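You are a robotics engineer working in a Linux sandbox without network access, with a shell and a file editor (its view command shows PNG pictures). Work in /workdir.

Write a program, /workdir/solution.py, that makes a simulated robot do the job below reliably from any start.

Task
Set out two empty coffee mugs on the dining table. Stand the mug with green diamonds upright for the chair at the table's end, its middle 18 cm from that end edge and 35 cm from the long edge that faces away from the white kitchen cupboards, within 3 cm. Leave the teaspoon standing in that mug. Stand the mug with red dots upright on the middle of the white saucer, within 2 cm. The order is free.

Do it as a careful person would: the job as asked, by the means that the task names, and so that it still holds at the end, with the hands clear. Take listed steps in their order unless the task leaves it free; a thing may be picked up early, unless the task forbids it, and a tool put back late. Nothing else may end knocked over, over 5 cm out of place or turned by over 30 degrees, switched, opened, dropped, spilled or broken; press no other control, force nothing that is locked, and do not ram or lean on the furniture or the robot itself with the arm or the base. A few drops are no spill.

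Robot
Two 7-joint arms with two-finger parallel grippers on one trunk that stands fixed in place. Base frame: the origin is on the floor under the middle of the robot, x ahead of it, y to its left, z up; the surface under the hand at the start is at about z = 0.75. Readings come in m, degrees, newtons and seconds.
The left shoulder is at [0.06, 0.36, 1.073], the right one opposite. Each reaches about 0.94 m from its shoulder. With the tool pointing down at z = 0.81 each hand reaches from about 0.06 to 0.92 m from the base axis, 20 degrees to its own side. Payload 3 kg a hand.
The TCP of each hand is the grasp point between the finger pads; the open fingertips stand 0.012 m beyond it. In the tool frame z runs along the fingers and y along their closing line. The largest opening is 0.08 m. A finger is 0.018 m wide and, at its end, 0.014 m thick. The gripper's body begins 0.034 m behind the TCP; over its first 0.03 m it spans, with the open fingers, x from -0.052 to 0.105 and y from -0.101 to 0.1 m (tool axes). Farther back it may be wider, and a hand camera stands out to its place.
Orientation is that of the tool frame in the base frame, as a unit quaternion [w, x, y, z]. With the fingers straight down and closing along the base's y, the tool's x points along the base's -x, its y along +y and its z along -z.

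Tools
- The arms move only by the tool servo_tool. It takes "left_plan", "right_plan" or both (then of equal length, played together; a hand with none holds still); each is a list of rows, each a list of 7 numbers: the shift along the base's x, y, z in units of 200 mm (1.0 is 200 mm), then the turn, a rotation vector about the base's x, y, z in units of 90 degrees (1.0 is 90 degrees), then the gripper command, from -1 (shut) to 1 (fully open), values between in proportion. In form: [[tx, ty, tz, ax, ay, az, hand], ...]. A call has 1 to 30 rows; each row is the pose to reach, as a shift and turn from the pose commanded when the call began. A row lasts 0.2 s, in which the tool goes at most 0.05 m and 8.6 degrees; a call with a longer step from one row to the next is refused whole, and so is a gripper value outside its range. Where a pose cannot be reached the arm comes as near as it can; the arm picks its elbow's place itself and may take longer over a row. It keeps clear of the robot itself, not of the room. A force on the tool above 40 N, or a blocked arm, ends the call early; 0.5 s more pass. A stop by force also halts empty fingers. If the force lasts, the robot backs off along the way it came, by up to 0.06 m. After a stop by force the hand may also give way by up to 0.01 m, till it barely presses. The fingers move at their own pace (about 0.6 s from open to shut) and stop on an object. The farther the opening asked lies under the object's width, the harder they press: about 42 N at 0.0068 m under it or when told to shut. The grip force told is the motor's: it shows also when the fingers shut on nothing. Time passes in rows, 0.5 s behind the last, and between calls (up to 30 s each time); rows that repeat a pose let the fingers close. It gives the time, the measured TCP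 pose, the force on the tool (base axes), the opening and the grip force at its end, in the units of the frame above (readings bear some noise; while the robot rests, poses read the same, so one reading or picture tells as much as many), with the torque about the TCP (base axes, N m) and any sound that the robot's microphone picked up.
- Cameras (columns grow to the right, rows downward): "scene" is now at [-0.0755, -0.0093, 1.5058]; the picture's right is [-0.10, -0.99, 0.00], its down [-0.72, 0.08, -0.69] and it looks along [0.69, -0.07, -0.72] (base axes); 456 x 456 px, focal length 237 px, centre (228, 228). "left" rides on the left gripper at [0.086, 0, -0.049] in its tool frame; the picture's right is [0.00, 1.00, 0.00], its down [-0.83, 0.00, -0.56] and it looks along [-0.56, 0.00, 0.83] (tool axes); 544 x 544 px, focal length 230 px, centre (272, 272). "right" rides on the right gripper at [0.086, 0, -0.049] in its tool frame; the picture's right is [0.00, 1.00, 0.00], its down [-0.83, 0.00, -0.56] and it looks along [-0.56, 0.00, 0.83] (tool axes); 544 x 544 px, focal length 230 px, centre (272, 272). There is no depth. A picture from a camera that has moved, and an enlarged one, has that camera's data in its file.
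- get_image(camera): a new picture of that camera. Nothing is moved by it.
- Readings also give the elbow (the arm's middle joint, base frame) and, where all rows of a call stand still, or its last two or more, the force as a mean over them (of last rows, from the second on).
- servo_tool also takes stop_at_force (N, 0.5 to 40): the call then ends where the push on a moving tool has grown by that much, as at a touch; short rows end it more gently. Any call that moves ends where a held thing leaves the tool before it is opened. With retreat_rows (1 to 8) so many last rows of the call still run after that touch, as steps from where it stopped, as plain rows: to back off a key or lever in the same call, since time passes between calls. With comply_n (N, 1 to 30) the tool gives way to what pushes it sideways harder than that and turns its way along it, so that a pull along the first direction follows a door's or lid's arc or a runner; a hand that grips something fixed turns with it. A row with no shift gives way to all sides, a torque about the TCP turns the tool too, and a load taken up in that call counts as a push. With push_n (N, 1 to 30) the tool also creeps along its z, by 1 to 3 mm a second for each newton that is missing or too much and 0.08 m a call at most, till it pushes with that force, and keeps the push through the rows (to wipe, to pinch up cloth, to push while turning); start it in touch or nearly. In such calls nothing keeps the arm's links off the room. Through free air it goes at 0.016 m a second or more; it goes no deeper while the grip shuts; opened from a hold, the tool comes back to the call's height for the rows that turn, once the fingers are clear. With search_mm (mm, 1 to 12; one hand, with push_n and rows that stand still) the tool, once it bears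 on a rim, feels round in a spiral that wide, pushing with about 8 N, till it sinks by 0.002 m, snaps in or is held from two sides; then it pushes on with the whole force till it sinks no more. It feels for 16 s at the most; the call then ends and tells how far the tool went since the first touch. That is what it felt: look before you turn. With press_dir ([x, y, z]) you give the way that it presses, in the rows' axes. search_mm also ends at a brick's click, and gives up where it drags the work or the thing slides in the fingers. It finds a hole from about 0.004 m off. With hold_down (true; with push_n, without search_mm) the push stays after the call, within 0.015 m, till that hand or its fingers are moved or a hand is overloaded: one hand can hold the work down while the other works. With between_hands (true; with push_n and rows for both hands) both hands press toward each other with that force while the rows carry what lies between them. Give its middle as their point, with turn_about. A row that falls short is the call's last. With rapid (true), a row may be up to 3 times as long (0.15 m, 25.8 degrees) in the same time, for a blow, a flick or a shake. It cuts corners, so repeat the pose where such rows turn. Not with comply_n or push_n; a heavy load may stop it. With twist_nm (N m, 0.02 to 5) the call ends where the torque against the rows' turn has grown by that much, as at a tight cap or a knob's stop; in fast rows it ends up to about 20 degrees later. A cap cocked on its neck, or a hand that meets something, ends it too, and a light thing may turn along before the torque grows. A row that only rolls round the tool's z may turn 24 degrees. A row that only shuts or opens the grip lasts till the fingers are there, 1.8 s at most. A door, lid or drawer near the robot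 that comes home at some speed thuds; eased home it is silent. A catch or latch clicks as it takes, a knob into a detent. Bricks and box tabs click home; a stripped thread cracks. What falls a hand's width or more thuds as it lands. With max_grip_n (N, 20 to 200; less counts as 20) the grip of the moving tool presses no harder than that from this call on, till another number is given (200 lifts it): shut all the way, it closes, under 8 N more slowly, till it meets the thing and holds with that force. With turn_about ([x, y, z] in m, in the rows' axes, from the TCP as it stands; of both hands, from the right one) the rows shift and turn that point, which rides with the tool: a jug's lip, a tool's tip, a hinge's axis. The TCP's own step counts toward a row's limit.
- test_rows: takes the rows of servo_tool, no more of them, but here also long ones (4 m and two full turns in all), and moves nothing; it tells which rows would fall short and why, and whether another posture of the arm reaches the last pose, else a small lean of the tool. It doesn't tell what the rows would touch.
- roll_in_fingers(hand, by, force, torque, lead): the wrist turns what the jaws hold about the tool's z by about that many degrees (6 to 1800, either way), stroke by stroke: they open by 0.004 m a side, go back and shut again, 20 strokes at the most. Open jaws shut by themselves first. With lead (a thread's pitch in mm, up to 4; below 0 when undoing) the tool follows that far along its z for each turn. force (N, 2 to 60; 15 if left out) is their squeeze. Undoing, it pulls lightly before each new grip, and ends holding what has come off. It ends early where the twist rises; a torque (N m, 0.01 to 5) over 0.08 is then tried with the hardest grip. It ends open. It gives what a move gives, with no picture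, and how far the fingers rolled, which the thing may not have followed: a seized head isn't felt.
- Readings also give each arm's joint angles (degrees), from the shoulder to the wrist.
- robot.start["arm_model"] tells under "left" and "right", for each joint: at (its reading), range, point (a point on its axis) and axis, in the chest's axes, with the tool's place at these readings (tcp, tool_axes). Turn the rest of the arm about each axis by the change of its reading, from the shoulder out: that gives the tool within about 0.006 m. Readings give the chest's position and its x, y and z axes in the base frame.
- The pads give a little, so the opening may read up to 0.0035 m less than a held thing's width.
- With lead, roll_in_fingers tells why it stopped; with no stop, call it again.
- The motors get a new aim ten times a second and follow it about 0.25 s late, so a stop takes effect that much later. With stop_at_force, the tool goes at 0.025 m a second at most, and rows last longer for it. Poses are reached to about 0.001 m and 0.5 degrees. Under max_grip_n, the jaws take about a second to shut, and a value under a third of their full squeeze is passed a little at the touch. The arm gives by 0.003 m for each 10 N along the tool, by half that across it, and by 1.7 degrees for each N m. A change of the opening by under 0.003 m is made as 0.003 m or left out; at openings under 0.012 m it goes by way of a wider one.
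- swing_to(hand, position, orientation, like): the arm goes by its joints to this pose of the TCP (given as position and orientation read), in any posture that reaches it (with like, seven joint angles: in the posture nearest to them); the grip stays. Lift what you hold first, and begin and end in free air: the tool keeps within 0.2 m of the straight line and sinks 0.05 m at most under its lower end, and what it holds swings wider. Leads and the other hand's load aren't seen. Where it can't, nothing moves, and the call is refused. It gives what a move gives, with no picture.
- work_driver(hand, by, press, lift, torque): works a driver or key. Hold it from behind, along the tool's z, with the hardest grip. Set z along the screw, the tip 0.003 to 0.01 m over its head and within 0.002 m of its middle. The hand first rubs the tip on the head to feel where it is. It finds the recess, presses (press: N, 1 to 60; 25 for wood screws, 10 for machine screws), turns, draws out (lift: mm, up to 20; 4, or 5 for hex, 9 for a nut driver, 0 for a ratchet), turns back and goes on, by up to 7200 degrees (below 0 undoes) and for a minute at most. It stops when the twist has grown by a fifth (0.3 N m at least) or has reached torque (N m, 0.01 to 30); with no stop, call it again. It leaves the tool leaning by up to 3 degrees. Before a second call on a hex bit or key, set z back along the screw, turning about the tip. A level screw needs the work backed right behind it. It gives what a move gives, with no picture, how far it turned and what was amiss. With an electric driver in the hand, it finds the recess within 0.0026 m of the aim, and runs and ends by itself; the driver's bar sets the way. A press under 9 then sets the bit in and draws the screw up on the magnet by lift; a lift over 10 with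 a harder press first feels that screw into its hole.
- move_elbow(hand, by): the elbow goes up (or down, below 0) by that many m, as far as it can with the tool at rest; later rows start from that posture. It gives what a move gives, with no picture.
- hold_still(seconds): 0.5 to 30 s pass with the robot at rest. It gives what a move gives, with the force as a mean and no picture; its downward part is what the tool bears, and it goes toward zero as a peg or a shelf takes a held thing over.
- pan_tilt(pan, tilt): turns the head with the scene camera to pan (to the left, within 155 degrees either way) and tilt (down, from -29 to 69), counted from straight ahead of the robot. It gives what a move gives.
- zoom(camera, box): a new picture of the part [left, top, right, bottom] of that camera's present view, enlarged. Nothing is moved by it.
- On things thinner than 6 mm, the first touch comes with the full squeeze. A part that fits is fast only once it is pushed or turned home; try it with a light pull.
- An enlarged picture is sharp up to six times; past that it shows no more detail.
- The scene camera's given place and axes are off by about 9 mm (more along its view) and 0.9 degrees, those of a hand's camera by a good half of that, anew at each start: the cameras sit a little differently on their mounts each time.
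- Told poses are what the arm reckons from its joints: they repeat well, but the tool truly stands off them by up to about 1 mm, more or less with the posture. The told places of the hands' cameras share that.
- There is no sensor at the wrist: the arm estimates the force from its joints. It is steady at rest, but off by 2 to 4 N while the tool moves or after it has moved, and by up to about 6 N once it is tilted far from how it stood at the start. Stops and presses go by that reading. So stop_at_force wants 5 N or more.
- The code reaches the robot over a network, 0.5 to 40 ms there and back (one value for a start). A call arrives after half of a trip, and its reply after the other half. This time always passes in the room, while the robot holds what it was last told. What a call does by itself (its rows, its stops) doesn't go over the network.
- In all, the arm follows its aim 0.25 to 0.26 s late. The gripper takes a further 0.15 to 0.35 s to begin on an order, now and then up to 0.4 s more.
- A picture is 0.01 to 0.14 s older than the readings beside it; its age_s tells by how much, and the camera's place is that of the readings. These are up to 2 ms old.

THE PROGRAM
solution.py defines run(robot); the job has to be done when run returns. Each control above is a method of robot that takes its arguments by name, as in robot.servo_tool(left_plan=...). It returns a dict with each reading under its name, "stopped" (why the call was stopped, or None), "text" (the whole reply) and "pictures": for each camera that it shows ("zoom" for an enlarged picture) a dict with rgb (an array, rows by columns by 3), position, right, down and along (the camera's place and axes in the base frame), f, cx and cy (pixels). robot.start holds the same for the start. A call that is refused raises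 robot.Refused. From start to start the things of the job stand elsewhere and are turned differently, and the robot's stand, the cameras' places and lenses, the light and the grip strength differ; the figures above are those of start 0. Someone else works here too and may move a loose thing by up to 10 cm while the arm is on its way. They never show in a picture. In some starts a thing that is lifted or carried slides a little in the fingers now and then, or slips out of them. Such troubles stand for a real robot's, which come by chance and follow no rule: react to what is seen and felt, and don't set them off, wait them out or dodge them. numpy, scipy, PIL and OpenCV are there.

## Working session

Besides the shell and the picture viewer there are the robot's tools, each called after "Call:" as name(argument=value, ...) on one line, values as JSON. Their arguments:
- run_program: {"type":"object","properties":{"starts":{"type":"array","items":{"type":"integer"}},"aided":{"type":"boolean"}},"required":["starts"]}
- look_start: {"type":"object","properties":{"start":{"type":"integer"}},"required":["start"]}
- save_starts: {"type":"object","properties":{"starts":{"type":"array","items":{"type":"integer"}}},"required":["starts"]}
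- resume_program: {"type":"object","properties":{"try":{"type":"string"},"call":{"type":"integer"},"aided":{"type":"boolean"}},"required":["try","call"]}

Start 0 reads:
clock: 0.0
left_position: [0.5943, 0.1388, 1.1261]
left_orientation: [0.0, 0.0, 1.0, 0.0]
left_ft_force: [0.0, 0.0, 0.0]
left_wrist_torque: [0.0, 0.0, 0.0]
left_gripper_width: 0.08
left_grasp_force: 0.1
left_joint angles: [18.1, 3.4, 4.5, 106.1, -0.3, 70.5, 22.7]
left_elbow: [0.154, 0.3231, 1.384]
right_position: [0.5449, -0.2661, 1.0817]
right_orientation: [0.0, 0.0, 1.0, 0.0]
right_ft_force: [0.0, 0.0, 0.0]
right_wrist_torque: [0.0, 0.0, 0.0]
right_gripper_width: 0.08
right_grasp_force: 0.1
right_joint angles: [6.2, -9.6, 4.6, 127.9, 0.9, 61.7, 10.3]
right_elbow: [0.0868, -0.3502, 1.3979]
chest position: [0.0001, 0.0001, 1.0732]
chest axes: [[1.0, -0.0002, 0.0], [0.0002, 1.0, 0.0], [0.0, 0.0, 1.0]]
head pan, tilt: [-6.0, 46.4]
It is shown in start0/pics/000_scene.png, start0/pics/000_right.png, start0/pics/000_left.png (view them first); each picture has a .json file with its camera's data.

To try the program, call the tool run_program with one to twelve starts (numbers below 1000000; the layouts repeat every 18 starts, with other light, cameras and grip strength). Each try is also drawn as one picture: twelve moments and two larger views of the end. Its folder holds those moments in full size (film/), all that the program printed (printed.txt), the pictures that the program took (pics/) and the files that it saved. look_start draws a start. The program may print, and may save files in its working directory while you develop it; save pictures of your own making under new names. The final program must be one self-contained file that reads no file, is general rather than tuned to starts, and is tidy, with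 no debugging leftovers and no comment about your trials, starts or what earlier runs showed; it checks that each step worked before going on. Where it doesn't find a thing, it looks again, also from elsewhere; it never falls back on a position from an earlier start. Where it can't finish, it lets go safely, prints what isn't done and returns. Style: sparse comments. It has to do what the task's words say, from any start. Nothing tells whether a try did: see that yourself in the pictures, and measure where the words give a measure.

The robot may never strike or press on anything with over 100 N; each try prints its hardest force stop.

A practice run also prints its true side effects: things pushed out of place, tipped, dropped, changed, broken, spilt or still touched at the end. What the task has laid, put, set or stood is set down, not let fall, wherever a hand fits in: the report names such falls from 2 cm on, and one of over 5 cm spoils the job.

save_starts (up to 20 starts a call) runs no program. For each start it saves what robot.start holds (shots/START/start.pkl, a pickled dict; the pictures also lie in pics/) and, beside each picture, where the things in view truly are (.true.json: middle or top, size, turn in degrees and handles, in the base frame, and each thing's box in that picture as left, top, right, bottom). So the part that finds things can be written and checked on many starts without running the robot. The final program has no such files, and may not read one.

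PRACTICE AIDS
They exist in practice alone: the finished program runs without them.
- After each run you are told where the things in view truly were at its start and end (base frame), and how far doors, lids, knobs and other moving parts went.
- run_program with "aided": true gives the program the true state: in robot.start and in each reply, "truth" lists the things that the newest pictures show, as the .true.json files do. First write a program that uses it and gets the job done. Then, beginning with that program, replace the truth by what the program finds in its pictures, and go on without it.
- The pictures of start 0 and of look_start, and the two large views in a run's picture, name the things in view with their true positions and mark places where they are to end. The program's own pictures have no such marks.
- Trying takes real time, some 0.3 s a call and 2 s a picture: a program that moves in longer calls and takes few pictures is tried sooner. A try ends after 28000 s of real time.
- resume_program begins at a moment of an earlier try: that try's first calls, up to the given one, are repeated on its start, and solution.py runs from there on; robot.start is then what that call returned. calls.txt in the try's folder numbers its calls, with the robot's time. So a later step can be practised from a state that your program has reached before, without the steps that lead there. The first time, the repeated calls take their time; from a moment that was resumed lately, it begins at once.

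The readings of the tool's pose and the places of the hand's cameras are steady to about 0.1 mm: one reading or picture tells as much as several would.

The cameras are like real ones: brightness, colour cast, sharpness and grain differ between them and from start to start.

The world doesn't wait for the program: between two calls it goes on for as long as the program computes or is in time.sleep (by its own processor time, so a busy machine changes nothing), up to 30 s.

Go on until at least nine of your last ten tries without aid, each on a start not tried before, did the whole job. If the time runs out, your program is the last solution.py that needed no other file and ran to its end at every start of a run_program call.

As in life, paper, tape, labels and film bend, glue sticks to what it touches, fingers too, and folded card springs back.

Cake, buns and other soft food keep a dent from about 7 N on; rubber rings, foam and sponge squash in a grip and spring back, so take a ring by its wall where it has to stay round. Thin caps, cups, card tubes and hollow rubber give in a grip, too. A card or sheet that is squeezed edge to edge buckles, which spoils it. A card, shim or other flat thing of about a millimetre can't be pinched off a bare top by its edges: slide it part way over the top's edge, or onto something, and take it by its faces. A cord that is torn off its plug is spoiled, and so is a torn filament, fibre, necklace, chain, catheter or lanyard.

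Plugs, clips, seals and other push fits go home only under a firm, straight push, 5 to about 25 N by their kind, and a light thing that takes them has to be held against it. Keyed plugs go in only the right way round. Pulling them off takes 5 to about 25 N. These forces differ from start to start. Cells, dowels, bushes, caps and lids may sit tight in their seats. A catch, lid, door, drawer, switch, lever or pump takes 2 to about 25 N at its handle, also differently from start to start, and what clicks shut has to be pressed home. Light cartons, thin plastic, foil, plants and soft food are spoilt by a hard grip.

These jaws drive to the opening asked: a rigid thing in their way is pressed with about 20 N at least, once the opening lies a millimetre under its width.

```bash
cd /workdir; ls -laR . | head -50; cat start0/pics/*.json; nproc; free -g; python3 -c "import cv2, numpy, scipy; print(cv2.__version__, numpy.__version__, scipy.__version__)"; python3 --version
```

```text
.:
total 16
drwxr-xr-x  4 agent agent 4096 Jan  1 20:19 .
drwxr-xr-x 22 root  root  4096 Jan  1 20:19 ..
drwxr-xr-x  2 agent agent 4096 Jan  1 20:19 pics
drwxr-xr-x  3 agent agent 4096 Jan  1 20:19 start0

./pics:
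total 8
drwxr-xr-x 2 agent agent 4096 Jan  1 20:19 .
drwxr-xr-x 4 agent agent 4096 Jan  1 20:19 ..

./start0:
total 12
drwxr-xr-x 3 agent agent 4096 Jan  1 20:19 .
drwxr-xr-x 4 agent agent 4096 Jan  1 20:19 ..
drwxr-xr-x 2 agent agent 4096 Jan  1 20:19 pics

./start0/pics:
total 1152
drwxr-xr-x 2 agent agent   4096 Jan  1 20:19 .
drwxr-xr-x 3 agent agent   4096 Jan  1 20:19 ..
-rw-r--r-- 1 agent agent    197 Jan  1  1970 000_left.json
-rw-r--r-- 1 agent agent 451185 Jan  1  1970 000_left.png
-rw-r--r-- 1 agent agent    194 Jan  1  1970 000_right.json
-rw-r--r-- 1 agent agent 367649 Jan  1  1970 000_right.png
-rw-r--r-- 1 agent agent    201 Jan  1  1970 000_scene.json
-rw-r--r-- 1 agent agent 333912 Jan  1  1970 000_scene.png
{"position": [0.5085, 0.1393, 1.1756], "right": [-0.0003, 1.0, -0.0005], "down": [0.8269, 0.0006, 0.5623], "along": [0.5623, -0.0003, -0.8269], "f": 230.4, "cx": 272.0, "cy": 272.0, "age_s": 0.114}{"position": [0.4587, -0.265, 1.1307], "right": [-0.0001, 1.0, -0.0001], "down": [0.8266, 0.0002, 0.5627], "along": [0.5627, -0.0, -0.8266], "f": 230.4, "cx": 272.0, "cy": 272.0, "age_s": 0.139}{"position": [-0.0755, -0.0093, 1.5058], "right": [-0.1046, -0.9945, 0.0], "down": [-0.7206, 0.0758, -0.6892], "along": [0.6854, -0.0721, -0.7246], "f": 237.0, "cx": 228.0, "cy": 228.0, "age_s": 0.107}2
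               total        used        free      shared  buff/cache   available
Mem:               3           0           3           0           0           3
Swap:              0           0           0
4.12.0 2.3.5 1.16.1
Python 3.13.15
```

View /workdir/start0/pics/000_scene.png

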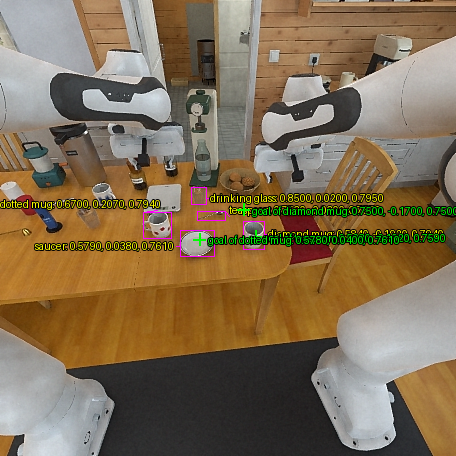

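View /workdir/start0/pics/000_right.png

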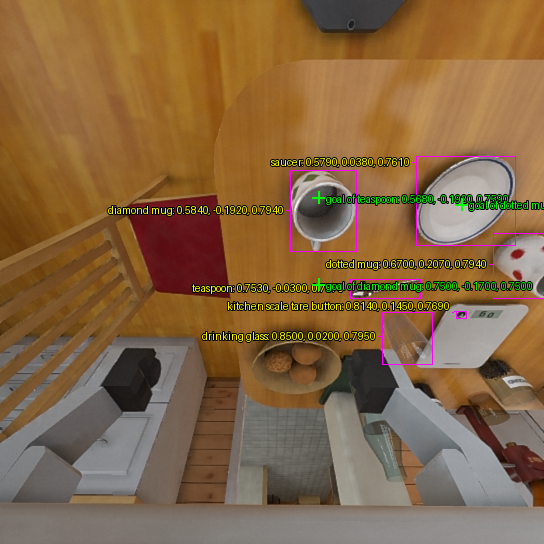

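View /workdir/start0/pics/000_left.png

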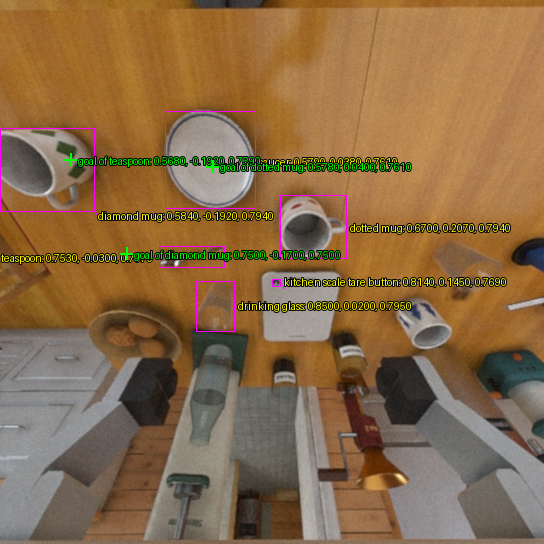

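Call:
save_starts(starts=[0,1,2,3,4,5,6,7,8,9,10,11,12,13,14,15,16,17])

```text
shots/0: start.pkl, pics/000_scene.true.json, pics/000_right.true.json, pics/000_left.true.json
shots/1: start.pkl, pics/000_scene.true.json, pics/000_right.true.json, pics/000_left.true.json
shots/2: start.pkl, pics/000_scene.true.json, pics/000_right.true.json, pics/000_left.true.json
shots/3: start.pkl, pics/000_scene.true.json, pics/000_right.true.json, pics/000_left.true.json
shots/4: start.pkl, pics/000_scene.true.json, pics/000_right.true.json, pics/000_left.true.json
shots/5: start.pkl, pics/000_scene.true.json, pics/000_right.true.json, pics/000_left.true.json
shots/6: start.pkl, pics/000_scene.true.json, pics/000_right.true.json, pics/000_left.true.json
shots/7: start.pkl, pics/000_scene.true.json, pics/000_right.true.json, pics/000_left.true.json
shots/8: start.pkl, pics/000_scene.true.json, pics/000_right.true.json, pics/000_left.true.json
shots/9: start.pkl, pics/000_scene.true.json, pics/000_right.true.json, pics/000_left.true.json
shots/10: start.pkl, pics/000_scene.true.json, pics/000_right.true.json, pics/000_left.true.json
shots/11: start.pkl, pics/000_scene.true.json, pics/000_right.true.json, pics/000_left.true.json
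shots/12: start.pkl, pics/000_scene.true.json, pics/000_right.true.json, pics/000_left.true.json
shots/13: start.pkl, pics/000_scene.true.json, pics/000_right.true.json, pics/000_left.true.json
shots/14: start.pkl, pics/000_scene.true.json, pics/000_right.true.json, pics/000_left.true.json
shots/15: start.pkl, pics/000_scene.true.json, pics/000_right.true.json, pics/000_left.true.json
shots/16: start.pkl, pics/000_scene.true.json, pics/000_right.true.json, pics/000_left.true.json
shots/17: start.pkl, pics/000_scene.true.json, pics/000_right.true.json, pics/000_left.true.json
```

```bash
cd /workdir; ls -la shots/0 shots/0/pics; cat shots/0/pics/000_scene.true.json; echo; cat shots/0/pics/000_left.true.json; echo; python3 -c "
import pickle
d=pickle.load(open('shots/0/start.pkl','rb'))
for k,v in d.items():
    if k=='pictures':
        for c,p in v.items(): print(c,{kk:(vv if kk!='rgb' else vv.shape) for kk,vv in p.items()})
    else: print(repr(k),':',v)
"
```

```text
shots/0:
total 2360
drwxr-xr-x  3 agent agent    4096 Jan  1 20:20 .
drwxr-xr-x 20 agent agent    4096 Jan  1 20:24 ..
drwxr-xr-x  2 agent agent    4096 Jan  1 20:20 pics
-rw-r--r--  1 agent agent 2404185 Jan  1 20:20 start.pkl

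shots/0/pics:
total 1196
drwxr-xr-x 2 agent agent   4096 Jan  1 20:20 .
drwxr-xr-x 3 agent agent   4096 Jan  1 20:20 ..
-rw-r--r-- 1 agent agent    197 Jan  1  1970 000_left.json
-rw-r--r-- 1 agent agent 469482 Jan  1  1970 000_left.png
-rw-r--r-- 1 agent agent   1232 Jan  1  1970 000_left.true.json
-rw-r--r-- 1 agent agent    194 Jan  1  1970 000_right.json
-rw-r--r-- 1 agent agent 374202 Jan  1  1970 000_right.png
-rw-r--r-- 1 agent agent   1235 Jan  1  1970 000_right.true.json
-rw-r--r-- 1 agent agent    201 Jan  1  1970 000_scene.json
-rw-r--r-- 1 agent agent 343622 Jan  1  1970 000_scene.png
-rw-r--r-- 1 agent agent   1206 Jan  1  1970 000_scene.true.json
{"time_s": 0.0, "things": [{"name": "diamond mug", "centre": [0.584, -0.192, 0.794], "size": [0.111, 0.079, 0.088], "yaw": 0.0, "tilt": 0, "foot_top_z": [0.75, 0.838], "box": [243, 221, 264, 249]}, {"name": "east half dining table top", "top": [0.96, 0.35, 0.75], "size": [1.24, 0.56], "yaw": -90.0}, {"name": "teaspoon", "centre": [0.753, -0.03, 0.757], "size": [0.14, 0.029, 0.014], "yaw": -77.0, "tilt": 0, "foot_top_z": [0.75, 0.764], "handles": [[0.749, -0.011, 0.757]], "box": [197, 211, 225, 220]}, {"name": "dotted mug", "centre": [0.67, 0.207, 0.794], "size": [0.111, 0.079, 0.088], "yaw": 90.0, "tilt": 0, "foot_top_z": [0.75, 0.838], "box": [143, 212, 171, 238]}, {"name": "saucer", "centre": [0.579, 0.038, 0.761], "size": [0.136, 0.138, 0.022], "yaw": -63.0, "tilt": 0, "foot_top_z": [0.75, 0.772], "box": [180, 230, 214, 256]}, {"name": "kitchen scale tare button", "centre": [0.814, 0.145, 0.769], "handles": [[0.814, 0.145, 0.771]], "moves": "slides", "axis": [0.0, 0.0, -1.0], "now": -0.0, "shut_open": [0.0, 0.002]}, {"name": "drinking glass", "centre": [0.85, 0.02, 0.795], "size": [0.072, 0.072, 0.09], "yaw": -90.0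, "tilt": 0, "foot_top_z": [0.75, 0.84], "box": [191, 187, 206, 204]}]}
{"time_s": 0.0, "things": [{"name": "diamond mug", "centre": [0.584, -0.192, 0.794], "size": [0.111, 0.079, 0.088], "yaw": 0.0, "tilt": 0, "foot_top_z": [0.75, 0.838], "box": [0, 128, 94, 211]}, {"name": "east half dining table top", "top": [0.96, 0.35, 0.75], "size": [1.24, 0.56], "yaw": -90.0}, {"name": "teaspoon", "centre": [0.753, -0.03, 0.757], "size": [0.14, 0.029, 0.014], "yaw": -77.0, "tilt": 0, "foot_top_z": [0.75, 0.764], "handles": [[0.749, -0.011, 0.757]], "box": [159, 246, 224, 267]}, {"name": "dotted mug", "centre": [0.67, 0.207, 0.794], "size": [0.111, 0.079, 0.088], "yaw": 90.0, "tilt": 0, "foot_top_z": [0.75, 0.838], "box": [280, 195, 346, 258]}, {"name": "saucer", "centre": [0.579, 0.038, 0.761], "size": [0.136, 0.138, 0.022], "yaw": -63.0, "tilt": 0, "foot_top_z": [0.75, 0.772], "box": [165, 111, 255, 208]}, {"name": "kitchen scale tare button", "centre": [0.814, 0.145, 0.769], "handles": [[0.814, 0.145, 0.771]], "moves": "slides", "axis": [0.0, 0.0, -1.0], "now": -0.0, "shut_open": [0.0, 0.002], "box": [272, 279, 280, 286]}, {"name": "drinking glass", "centre": [0.85, 0.02, 0.795], "size": [0.072, 0.072, 0.09], "yaw": -90.0, "tilt": 0, "foot_top_z": [0.75, 0.84], "box": [196, 281, 234, 331]}]}
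'stopped' : None
'text' : clock: 0.0
left_position: [0.5943, 0.1388, 1.1261]
left_orientation: [0.0, 0.0, 1.0, 0.0]
left_ft_force: [0.0, 0.0, 0.0]
left_wrist_torque: [0.0, 0.0, 0.0]
left_gripper_width: 0.08
left_grasp_force: 0.1
left_joint angles: [18.1, 3.4, 4.5, 106.1, -0.3, 70.5, 22.7]
left_elbow: [0.154, 0.3231, 1.384]
right_position: [0.5449, -0.2661, 1.0817]
right_orientation: [0.0, 0.0, 1.0, 0.0]
right_ft_force: [0.0, 0.0, 0.0]
right_wrist_torque: [0.0, 0.0, 0.0]
right_gripper_width: 0.08
right_grasp_force: 0.1
right_joint angles: [6.2, -9.6, 4.6, 127.9, 0.9, 61.7, 10.3]
right_elbow: [0.0868, -0.3502, 1.3979]
chest position: [0.0001, 0.0001, 1.0732]
chest axes: [[1.0, -0.0002, 0.0], [0.0002, 1.0, 0.0], [0.0, 0.0, 1.0]]
head pan, tilt: [-6.0, 46.4]
'clock' : 0.0
'left_position' : [0.5943, 0.1388, 1.1261]
'left_orientation' : [0.0, 0.0, 1.0, 0.0]
'left_ft_force' : [0.0, 0.0, 0.0]
'left_wrist_torque' : [0.0, 0.0, 0.0]
'left_gripper_width' : 0.08
'left_grasp_force' : 0.1
'left_joint angles' : [18.1, 3.4, 4.5, 106.1, -0.3, 70.5, 22.7]
'left_elbow' : [0.154, 0.3231, 1.384]
'right_position' : [0.5449, -0.2661, 1.0817]
'right_orientation' : [0.0, 0.0, 1.0, 0.0]
'right_ft_force' : [0.0, 0.0, 0.0]
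'right_wrist_torque' : [0.0, 0.0, 0.0]
'right_gripper_width' : 0.08
'right_grasp_force' : 0.1
'right_joint angles' : [6.2, -9.6, 4.6, 127.9, 0.9, 61.7, 10.3]
'right_elbow' : [0.0868, -0.3502, 1.3979]
'chest position' : [0.0001, 0.0001, 1.0732]
'chest axes' : [[1.0, -0.0002, 0.0], [0.0002, 1.0, 0.0], [0.0, 0.0, 1.0]]
'head pan, tilt' : [-6.0, 46.4]
scene {'position': array([-0.0755, -0.0093,  1.5058]), 'right': array([-0.1046, -0.9945,  0.    ]), 'down': array([-0.7206,  0.0758, -0.6892]), 'along': array([ 0.6854, -0.0721, -0.7246]), 'f': 237.0, 'cx': 228.0, 'cy': 228.0, 'age_s': 0.107, 'rgb': (456, 456, 3)}
right {'position': array([ 0.4587, -0.265 ,  1.1307]), 'right': array([-1.e-04,  1.e+00, -1.e-04]), 'down': array([8.266e-01, 2.000e-04, 5.627e-01]), 'along': array([ 0.5627, -0.    , -0.8266]), 'f': 230.4, 'cx': 272.0, 'cy': 272.0, 'age_s': 0.139, 'rgb': (544, 544, 3)}
left {'position': array([0.5085, 0.1393, 1.1756]), 'right': array([-3.e-04,  1.e+00, -5.e-04]), 'down': array([8.269e-01, 6.000e-04, 5.623e-01]), 'along': array([ 5.623e-01, -3.000e-04, -8.269e-01]), 'f': 230.4, 'cx': 272.0, 'cy': 272.0, 'age_s': 0.114, 'rgb': (544, 544, 3)}
'arm_model' : {'left': {'at': [18.07, 3.36, 4.54, 106.14, -0.28, 70.53, 22.69], 'range': [[-164.0, 164.0], [-99.0, 99.0], [-164.0, 164.0], [6.0, 174.0], [-164.0, 164.0], [-33.0, 179.0], [-209.0, 119.0]], 'point': [[0.06, 0.36, 0.0], [0.06, 0.36, 0.0], [0.0776, 0.3543, 0.3155], [0.1536, 0.3226, 0.3106], [0.5132, 0.1727, 0.2603], [0.5132, 0.1727, 0.2603], [0.5943, 0.1387, 0.1533]], 'axis': [[0.0, 0.0, -1.0], [0.3102, 0.9507, 0.0], [-0.0557, 0.0182, -0.9983], [0.3843, 0.9232, -0.0046], [-0.8697, 0.3637, 0.3336], [0.3858, 0.9226, -0.0001], [0.0003, -0.0001, 1.0]], 'slides': [False, False, False, False, False, False, False], 'tcp': [0.5943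, 0.1387, 0.0533], 'tool_axes': [[-1.0, 0.0, 0.0003], [0.0, 1.0, 0.0001], [-0.0003, 0.0001, -1.0]]}, 'right': {'at': [6.19, -9.61, 4.58, 127.91, 0.88, 61.65, 10.3], 'range': [[-164.0, 164.0], [-99.0, 99.0], [-164.0, 164.0], [6.0, 174.0], [-164.0, 164.0], [-33.0, 179.0], [-209.0, 119.0]], 'point': [[0.06, -0.36, 0.0], [0.06, -0.36, 0.0], [0.0076, -0.3657, 0.3116], [0.0875, -0.3504, 0.3253], [0.4583, -0.2817, 0.2156], [0.4583, -0.2817, 0.2156], [0.5449, -0.2659, 0.1087]], 'axis': [[0.0, 0.0, 1.0], [-0.1079, 0.9942, 0.0], [-0.1659, -0.018, 0.986], [-0.1859, 0.9825, -0.0133], [0.866, 0.1574, -0.4746], [-0.1787, 0.9839, 0.0002], [0.0002, 0.0003, -1.0]], 'slides': [False, False, False, False, False, False, False], 'tcp': [0.5449, -0.2659, 0.0087], 'tool_axes': [[-1.0, 0.0001, -0.0002], [0.0001, 1.0, 0.0003], [0.0002, 0.0003, -1.0]]}}
```

```bash
cd /workdir; cat > dump.py <<'E'
import json,pickle,sys,glob
for s in map(int,sys.argv[1:]):
    d=pickle.load(open(f'shots/{s}/start.pkl','rb'))
    T={}
    for c in ['scene','left','right']:
        for t in json.load(open(f'shots/{s}/pics/000_{c}.true.json'))['things']:
            T.setdefault(t['name'],t)
    print('==',s,d['left_position'],d['right_position'],d['head pan, tilt'],d['chest position'], [ (round(p['f'],1),p['rgb'].shape[0]) for p in d['pictures'].values()])
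    for n,t in sorted(T.items()):
        print('   ',n,t.get('centre',t.get('top')),t.get('size'),t.get('yaw'),t.get('tilt'),t.get('handles',''))
E
python3 dump.py $(seq 0 17)
python3 -c "
from PIL import Image
for k in range(2):
    W=Image.new('RGB',(456*3,456*3))
    for i in range(9):
        W.paste(Image.open(f'shots/{k*9+i}/pics/000_scene.png'),(456*(i%3),456*(i//3)))
    W.save(f'/tmp/sc{k}.png')
"
```

```text
== 0 [0.5943, 0.1388, 1.1261] [0.5449, -0.2661, 1.0817] [-6.0, 46.4] [0.0001, 0.0001, 1.0732] [(237.0, 456), (230.4, 544), (230.4, 544)]
    diamond mug [0.584, -0.192, 0.794] [0.111, 0.079, 0.088] 0.0 0 
    dotted mug [0.67, 0.207, 0.794] [0.111, 0.079, 0.088] 90.0 0 
    drinking glass [0.85, 0.02, 0.795] [0.072, 0.072, 0.09] -90.0 0 
    east half dining table top [0.96, 0.35, 0.75] [1.24, 0.56] -90.0 None 
    kitchen scale tare button [0.814, 0.145, 0.769] None None None [[0.814, 0.145, 0.771]]
    saucer [0.579, 0.038, 0.761] [0.136, 0.138, 0.022] -63.0 0 
    teaspoon [0.753, -0.03, 0.757] [0.14, 0.029, 0.014] -77.0 0 [[0.749, -0.011, 0.757]]
== 1 [0.6787, 0.158, 1.0973] [0.5308, -0.3872, 1.1339] [-4.8, 43.8] [0.0001, -0.0, 1.073] [(174.8, 456), (230.4, 544), (230.4, 544)]
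    diamond mug [0.461, -0.18, 0.794] [0.111, 0.079, 0.088] 0.0 0 
    dotted mug [0.708, 0.046, 0.794] [0.111, 0.079, 0.088] 90.0 0 
    drinking glass [0.75, 0.4, 0.795] [0.072, 0.072, 0.09] -90.0 0 
    east half dining table top [0.96, 0.25, 0.75] [1.24, 0.56] -90.0 None 
    kitchen scale [0.9, 0.1, 0.759] [0.17, 0.22, 0.018] -90.0 0 
    kitchen scale tare button [0.814, 0.045, 0.769] None None None [[0.814, 0.045, 0.771]]
    saucer [0.508, -0.003, 0.761] [0.136, 0.138, 0.022] -123.0 0 
    spruce mug [0.902, 0.366, 0.794] [0.111, 0.079, 0.088] -120.0 0 
    teaspoon [0.683, -0.079, 0.757] [0.14, 0.029, 0.014] -35.0 0 [[0.667, -0.068, 0.757]]
== 2 [0.5457, 0.2413, 1.055] [0.5178, -0.2918, 1.1111] [2.1, 43.9] [0.0001, -0.0, 1.0731] [(174.6, 456), (230.4, 544), (230.4, 544)]
    diamond mug [0.525, -0.129, 0.794] [0.111, 0.079, 0.088] 0.0 0 
    dotted mug [0.687, 0.243, 0.794] [0.111, 0.079, 0.088] 90.0 0 
    drinking glass [0.75, 0.5, 0.795] [0.072, 0.072, 0.09] -90.0 0 
    east half dining table top [0.96, 0.35, 0.75] [1.24, 0.56] -90.0 None 
    kitchen scale tare button [0.814, 0.145, 0.769] None None None [[0.814, 0.145, 0.771]]
    saucer [0.478, 0.092, 0.761] [0.136, 0.138, 0.022] 41.0 0 
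    teaspoon [0.67, 0.029, 0.757] [0.14, 0.029, 0.014] -46.0 0 [[0.656, 0.043, 0.757]]
== 3 [0.5019, 0.1505, 1.1233] [0.5046, -0.2819, 1.0657] [5.9, 59.0] [0.0002, -0.0002, 1.073] [(181.1, 456), (230.4, 544), (230.4, 544)]
    diamond mug [0.663, -0.161, 0.794] [0.111, 0.079, 0.088] 0.0 0 
    dotted mug [0.703, 0.086, 0.794] [0.111, 0.079, 0.088] 90.0 0 
    east half dining table top [0.96, 0.3, 0.75] [1.24, 0.56] -90.0 None 
    saucer [0.483, 0.064, 0.761] [0.136, 0.138, 0.022] 140.0 0 
    teaspoon [0.77, -0.077, 0.757] [0.14, 0.029, 0.014] 80.0 0 [[0.767, -0.096, 0.757]]
== 4 [0.56, 0.2183, 1.0818] [0.5355, -0.261, 1.1014] [-2.9, 37.9] [0.0, 0.0001, 1.0731] [(179.4, 456), (230.4, 544), (230.4, 544)]
    diamond mug [0.544, -0.145, 0.794] [0.111, 0.079, 0.088] 0.0 0 
    dotted mug [0.738, 0.131, 0.794] [0.111, 0.079, 0.088] 90.0 0 
    drinking glass [0.75, 0.45, 0.795] [0.072, 0.072, 0.09] -90.0 0 
    east half dining table top [0.96, 0.3, 0.75] [1.24, 0.56] -90.0 None 
    kitchen scale tare button [0.814, 0.095, 0.769] None None None [[0.814, 0.095, 0.771]]
    saucer [0.535, 0.026, 0.761] [0.136, 0.138, 0.022] 14.0 0 
    teaspoon [0.745, -0.056, 0.757] [0.14, 0.029, 0.014] 96.0 0 [[0.747, -0.075, 0.757]]
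== 5 [0.6619, 0.1673, 1.1148] [0.5236, -0.3139, 1.0489] [-4.6, 40.8] [-0.0001, -0.0002, 1.073] [(200.3, 456), (230.4, 544), (230.4, 544)]
    diamond mug [0.629, -0.252, 0.794] [0.111, 0.079, 0.088] 0.0 0 
    dotted mug [0.688, 0.158, 0.794] [0.111, 0.079, 0.088] 90.0 0 
    drinking glass [0.8, -0.03, 0.795] [0.072, 0.072, 0.09] -90.0 0 
    east half dining table top [0.91, 0.3, 0.75] [1.24, 0.56] -90.0 None 
    kitchen scale [0.85, 0.15, 0.759] [0.17, 0.22, 0.018] -90.0 0 
    kitchen scale tare button [0.764, 0.095, 0.769] None None None [[0.764, 0.095, 0.771]]
    saucer [0.412, 0.058, 0.761] [0.136, 0.138, 0.022] 179.0 0 
    soda maker head [0.994, -0.059, 1.047] None None None [[0.955, -0.052, 1.048]]
    teaspoon [0.642, -0.051, 0.757] [0.14, 0.029, 0.014] -76.0 0 [[0.637, -0.032, 0.757]]
== 6 [0.4881, 0.2641, 1.107] [0.5833, -0.1913, 1.1195] [13.8, 46.9] [-0.0, -0.0002, 1.073] [(172.3, 456), (230.4, 544), (230.4, 544)]
    diamond mug [0.61, -0.125, 0.794] [0.111, 0.079, 0.088] 0.0 0 
    dotted mug [0.673, 0.263, 0.794] [0.111, 0.079, 0.088] 90.0 0 
    drinking glass [0.8, 0.02, 0.795] [0.072, 0.072, 0.09] -90.0 0 
    east half dining table top [0.91, 0.35, 0.75] [1.24, 0.56] -90.0 None 
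    saucer [0.501, 0.264, 0.761] [0.136, 0.138, 0.022] 31.0 0 
    teaspoon [0.668, 0.104, 0.757] [0.14, 0.029, 0.014] -66.0 0 [[0.66, 0.122, 0.757]]
== 7 [0.517, 0.2049, 1.0859] [0.53, -0.2323, 1.0688] [0.6, 44.8] [-0.0001, 0.0, 1.0731] [(232.4, 456), (230.4, 544), (230.4, 544)]
    diamond mug [0.5, -0.09, 0.794] [0.111, 0.079, 0.088] 0.0 0 
    dotted mug [0.763, 0.243, 0.794] [0.111, 0.079, 0.088] 90.0 0 
    east half dining table top [1.01, 0.35, 0.75] [1.24, 0.56] -90.0 None 
    saucer [0.584, 0.142, 0.761] [0.136, 0.138, 0.022] -55.0 0 
    teaspoon [0.742, 0.056, 0.757] [0.14, 0.029, 0.014] -91.0 0 [[0.742, 0.075, 0.757]]
== 8 [0.5738, 0.2591, 1.0836] [0.4906, -0.1776, 1.0568] [6.5, 50.3] [0.0001, -0.0001, 1.0731] [(213.3, 456), (230.4, 544), (230.4, 544)]
    candle lighter gas slider [0.68, 0.619, 0.842] None None None [[0.676, 0.618, 0.842]]
    candle lighter igniter [0.699, 0.622, 0.889] None None None [[0.699, 0.622, 0.892]]
    diamond mug [0.52, -0.05, 0.794] [0.111, 0.079, 0.088] 0.0 0 
    dotted mug [0.681, 0.094, 0.794] [0.111, 0.079, 0.088] 90.0 0 
    drinking glass [0.7, 0.45, 0.795] [0.072, 0.072, 0.09] -90.0 0 
    east half dining table top [0.91, 0.3, 0.75] [1.24, 0.56] -90.0 None 
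    kitchen scale [0.85, 0.15, 0.759] [0.17, 0.22, 0.018] -90.0 0 
    kitchen scale tare button [0.764, 0.095, 0.769] None None None [[0.764, 0.095, 0.771]]
    saucer [0.488, 0.125, 0.761] [0.136, 0.138, 0.022] 19.0 0 
    spruce mug [0.852, 0.416, 0.794] [0.111, 0.079, 0.088] -120.0 0 
    teaspoon [0.619, -0.059, 0.757] [0.14, 0.029, 0.014] 82.0 0 [[0.616, -0.078, 0.757]]
== 9 [0.4802, 0.2663, 1.0784] [0.5345, -0.2392, 1.1117] [-4.8, 44.3] [0.0002, 0.0, 1.073] [(197.5, 456), (230.4, 544), (230.4, 544)]
    diamond mug [0.695, -0.079, 0.794] [0.111, 0.079, 0.088] 0.0 0 
    dotted mug [0.754, 0.323, 0.794] [0.111, 0.079, 0.088] 90.0 0 
    east half dining table top [1.01, 0.35, 0.75] [1.24, 0.56] -90.0 None 
    saucer [0.622, 0.091, 0.761] [0.136, 0.138, 0.022] -28.0 0 
    teaspoon [0.819, 0.002, 0.757] [0.14, 0.029, 0.014] 77.0 0 [[0.815, -0.017, 0.757]]
== 10 [0.6601, 0.2092, 1.1132] [0.4856, -0.3566, 1.132] [-2.7, 37.4] [0.0002, 0.0001, 1.0731] [(195.2, 456), (230.4, 544), (230.4, 544)]
    candle lighter igniter [0.799, 0.572, 0.889] None None None [[0.799, 0.572, 0.892]]
    diamond mug [0.627, -0.265, 0.794] [0.111, 0.079, 0.088] 0.0 0 
    dotted mug [0.731, 0.145, 0.794] [0.111, 0.079, 0.088] 90.0 0 
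    drinking glass [0.8, 0.4, 0.795] [0.072, 0.072, 0.09] -90.0 0 
    east half dining table top [1.01, 0.25, 0.75] [1.24, 0.56] -90.0 None 
    kitchen scale tare button [0.864, 0.045, 0.769] None None None [[0.864, 0.045, 0.771]]
    saucer [0.52, 0.034, 0.761] [0.136, 0.138, 0.022] 159.0 0 
    teaspoon [0.78, -0.08, 0.757] [0.14, 0.029, 0.014] -90.0 0 [[0.78, -0.061, 0.757]]
== 11 [0.407, 0.0537, 1.1] [0.4747, -0.3093, 1.1368] [-7.3, 56.5] [-0.0, 0.0, 1.0731] [(231.9, 456), (230.4, 544), (230.4, 544)]
    diamond mug [0.592, -0.181, 0.794] [0.111, 0.079, 0.088] 0.0 0 
    dotted mug [0.675, 0.032, 0.794] [0.111, 0.079, 0.088] 90.0 0 
    east half dining table top [0.96, 0.3, 0.75] [1.24, 0.56] -90.0 None 
    saucer [0.524, 0.012, 0.761] [0.136, 0.138, 0.022] 96.0 0 
    teaspoon [0.696, -0.113, 0.757] [0.14, 0.029, 0.014] 180.0 0 [[0.715, -0.113, 0.757]]
== 12 [0.6188, 0.2517, 1.1365] [0.5879, -0.2252, 1.0817] [0.3, 54.2] [0.0001, 0.0001, 1.0729] [(227.4, 456), (230.4, 544), (230.4, 544)]
    diamond mug [0.512, -0.206, 0.794] [0.111, 0.079, 0.088] 0.0 0 
    dotted mug [0.723, 0.155, 0.794] [0.111, 0.079, 0.088] 90.0 0 
    drinking glass [0.8, 0.45, 0.795] [0.072, 0.072, 0.09] -90.0 0 
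    east half dining table top [1.01, 0.3, 0.75] [1.24, 0.56] -90.0 None 
    saucer [0.521, 0.23, 0.761] [0.136, 0.138, 0.022] 119.0 0 
    teaspoon [0.79, 0.002, 0.757] [0.14, 0.029, 0.014] 99.0 0 [[0.793, -0.017, 0.757]]
== 13 [0.6164, 0.2325, 1.096] [0.6316, -0.2606, 1.14] [1.3, 40.7] [-0.0, 0.0001, 1.073] [(184.2, 456), (230.4, 544), (230.4, 544)]
    diamond mug [0.574, -0.126, 0.794] [0.111, 0.079, 0.088] 0.0 0 
    dotted mug [0.631, 0.262, 0.794] [0.111, 0.079, 0.088] 90.0 0 
    drinking glass [0.7, 0.5, 0.795] [0.072, 0.072, 0.09] -90.0 0 
    east half dining table top [0.91, 0.35, 0.75] [1.24, 0.56] -90.0 None 
    kitchen scale [0.85, 0.2, 0.759] [0.17, 0.22, 0.018] -90.0 0 
    kitchen scale tare button [0.764, 0.145, 0.769] None None None [[0.764, 0.145, 0.771]]
    saucer [0.481, 0.064, 0.761] [0.136, 0.138, 0.022] -170.0 0 
    teaspoon [0.7, 0.103, 0.757] [0.14, 0.029, 0.014] 87.0 0 [[0.699, 0.083, 0.757]]
== 14 [0.671, 0.1552, 1.115] [0.5042, -0.2783, 1.1101] [2.8, 55.2] [-0.0, 0.0001, 1.0729] [(221.0, 456), (230.4, 544), (230.4, 544)]
    diamond mug [0.682, -0.16, 0.794] [0.111, 0.079, 0.088] 0.0 0 
    dotted mug [0.72, 0.277, 0.794] [0.111, 0.079, 0.088] 90.0 0 
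    drinking glass [0.85, -0.03, 0.795] [0.072, 0.072, 0.09] -90.0 0 
    east half dining table top [0.96, 0.3, 0.75] [1.24, 0.56] -90.0 None 
    kitchen scale [0.9, 0.15, 0.759] [0.17, 0.22, 0.018] -90.0 0 
    kitchen scale tare button [0.814, 0.095, 0.769] None None None [[0.814, 0.095, 0.771]]
    saucer [0.48, -0.103, 0.761] [0.136, 0.138, 0.022] 95.0 0 
    soda maker head [1.044, -0.06, 1.047] None None None [[1.005, -0.052, 1.048]]
    teaspoon [0.701, 0.088, 0.757] [0.14, 0.029, 0.014] -135.0 0 [[0.715, 0.102, 0.757]]
== 15 [0.6782, 0.1368, 1.0494] [0.4853, -0.331, 1.0679] [3.5, 37.8] [-0.0, 0.0, 1.0729] [(230.1, 456), (230.4, 544), (230.4, 544)]
    diamond mug [0.57, -0.145, 0.794] [0.111, 0.079, 0.088] 0.0 0 
    dotted mug [0.748, 0.154, 0.794] [0.111, 0.079, 0.088] 90.0 0 
    drinking glass [0.8, 0.4, 0.795] [0.072, 0.072, 0.09] -90.0 0 
    east half dining table top [1.01, 0.25, 0.75] [1.24, 0.56] -90.0 None 
    kitchen scale [0.95, 0.1, 0.759] [0.17, 0.22, 0.018] -90.0 0 
    kitchen scale tare button [0.864, 0.045, 0.769] None None None [[0.864, 0.045, 0.771]]
    saucer [0.571, 0.059, 0.761] [0.136, 0.138, 0.022] 17.0 0 
    teaspoon [0.761, -0.115, 0.757] [0.14, 0.029, 0.014] 171.0 0 [[0.78, -0.118, 0.757]]
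== 16 [0.4916, 0.1631, 1.0638] [0.4381, -0.3119, 1.0707] [-5.4, 38.9] [0.0001, 0.0, 1.0731] [(215.5, 456), (230.4, 544), (230.4, 544)]
    diamond mug [0.623, -0.266, 0.794] [0.111, 0.079, 0.088] 0.0 0 
    dotted mug [0.729, 0.11, 0.794] [0.111, 0.079, 0.088] 90.0 0 
    drinking glass [0.75, 0.4, 0.795] [0.072, 0.072, 0.09] -90.0 0 
    east half dining table top [0.96, 0.25, 0.75] [1.24, 0.56] -90.0 None 
    saucer [0.502, 0.038, 0.761] [0.136, 0.138, 0.022] 63.0 0 
    teaspoon [0.718, -0.047, 0.757] [0.14, 0.029, 0.014] 74.0 0 [[0.713, -0.066, 0.757]]
== 17 [0.5451, 0.1875, 1.1465] [0.5867, -0.2875, 1.0849] [8.1, 42.1] [0.0001, -0.0001, 1.073] [(194.6, 456), (230.4, 544), (230.4, 544)]
    diamond mug [0.606, -0.116, 0.794] [0.111, 0.079, 0.088] 0.0 0 
    dotted mug [0.695, 0.255, 0.794] [0.111, 0.079, 0.088] 90.0 0 
    east half dining table top [0.96, 0.3, 0.75] [1.24, 0.56] -90.0 None 
    saucer [0.528, 0.177, 0.761] [0.136, 0.138, 0.022] -9.0 0 
    teaspoon [0.686, 0.059, 0.757] [0.14, 0.029, 0.014] 50.0 0 [[0.674, 0.044, 0.757]]
```

View /tmp/sc0.png

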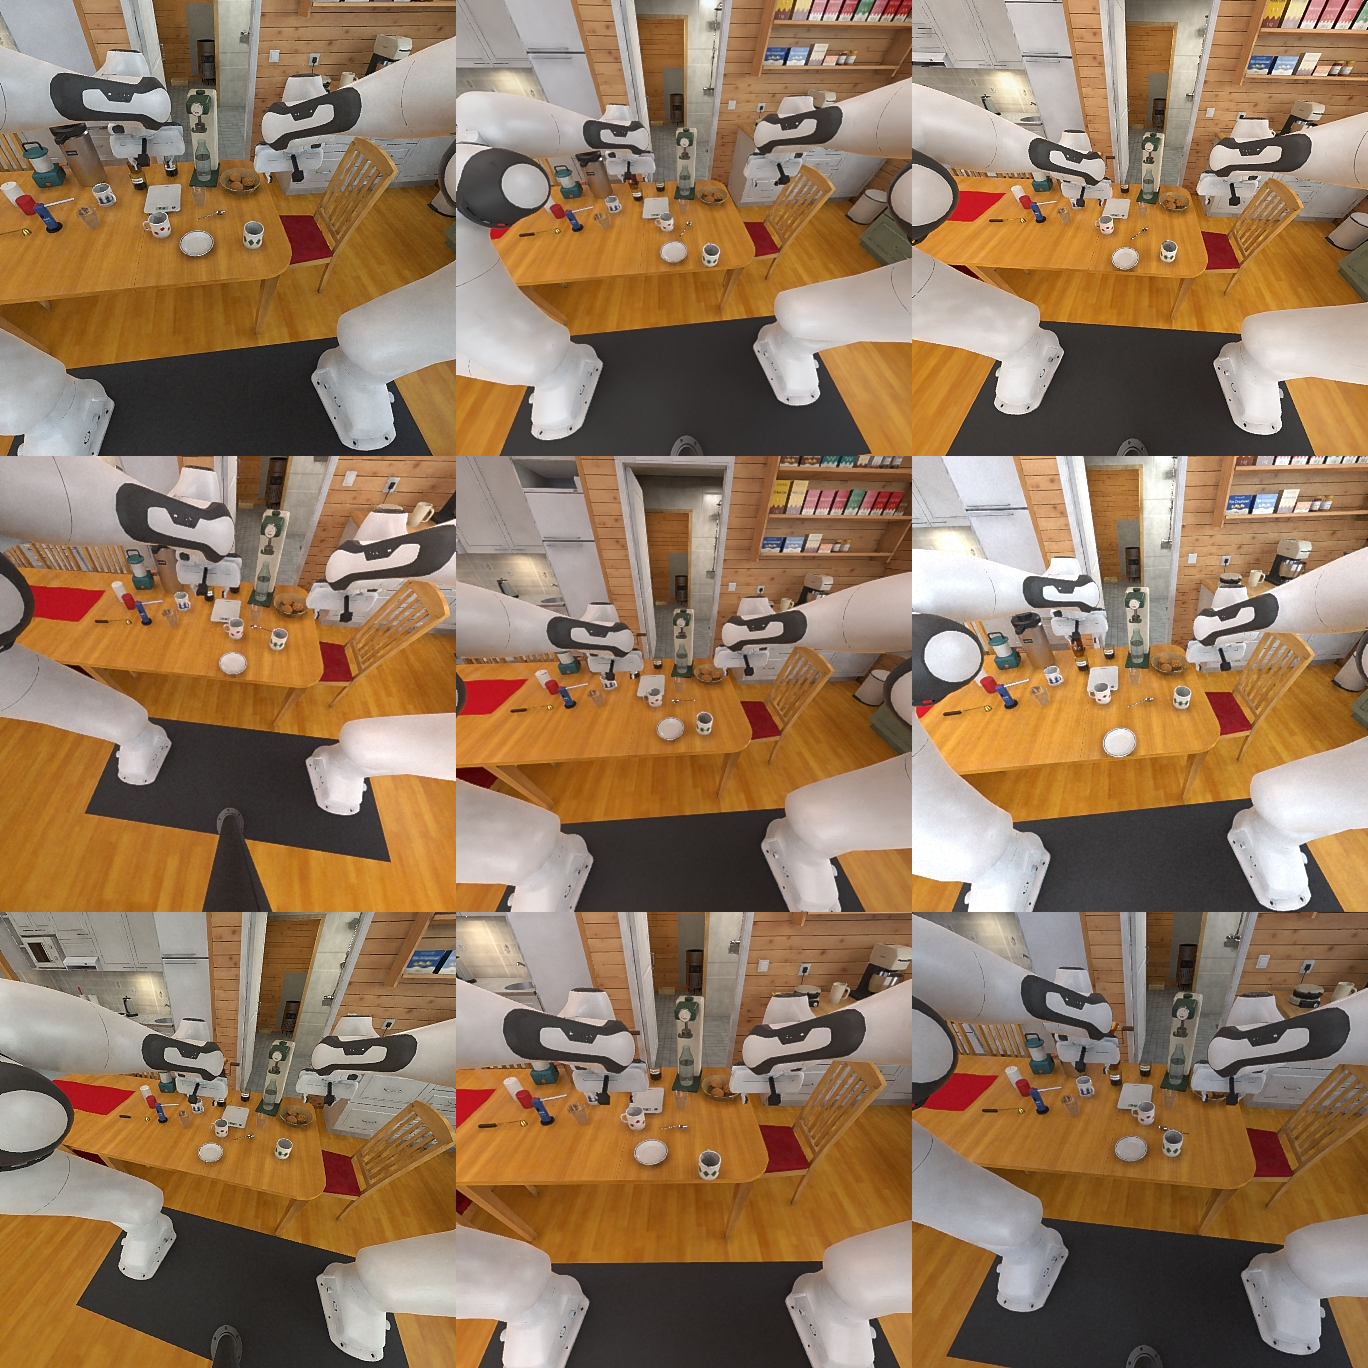

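View /tmp/sc1.png

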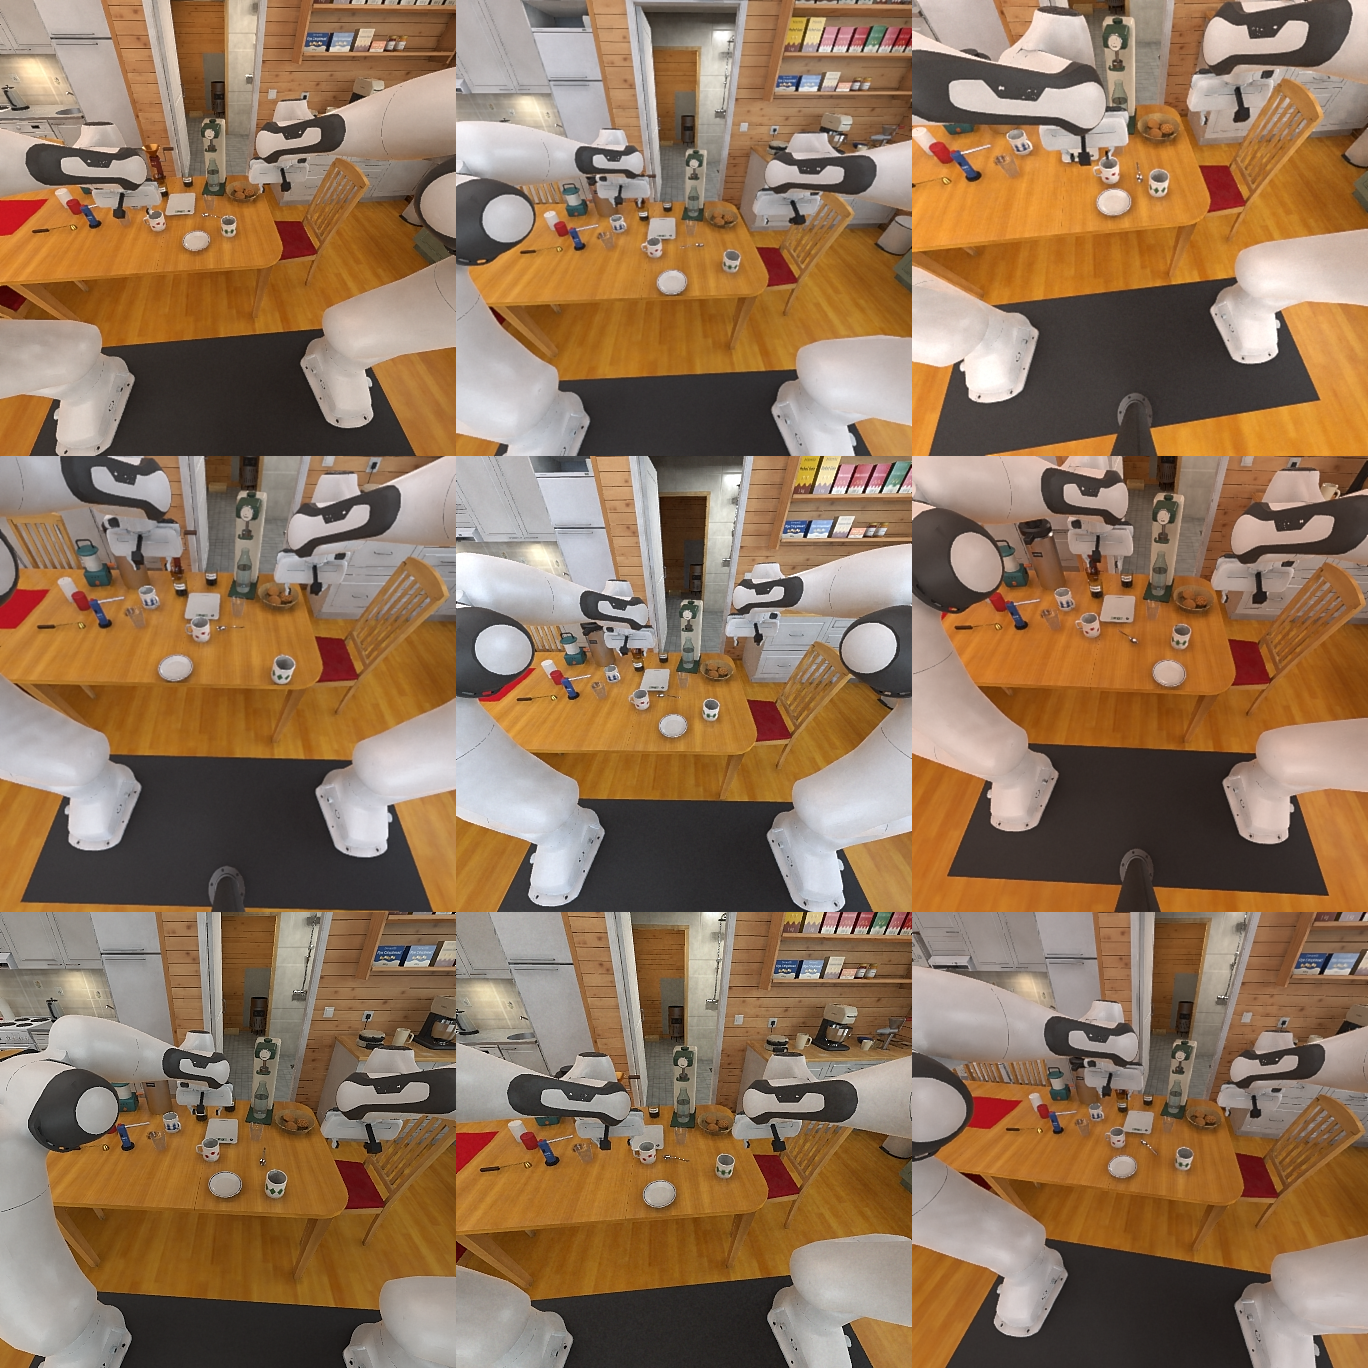

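```bash
cd /workdir; python3 -c "
from PIL import Image
for c in ['left','right']:
    W=Image.new('RGB',(544*3,544*2))
    for i,s in enumerate([1,5,8,11,14,15]):
        W.paste(Image.open(f'shots/{s}/pics/000_{c}.png'),(544*(i%3),544*(i//3)))
    W.save(f'/tmp/h{c}.png')
"
```

```text
(no output)
```

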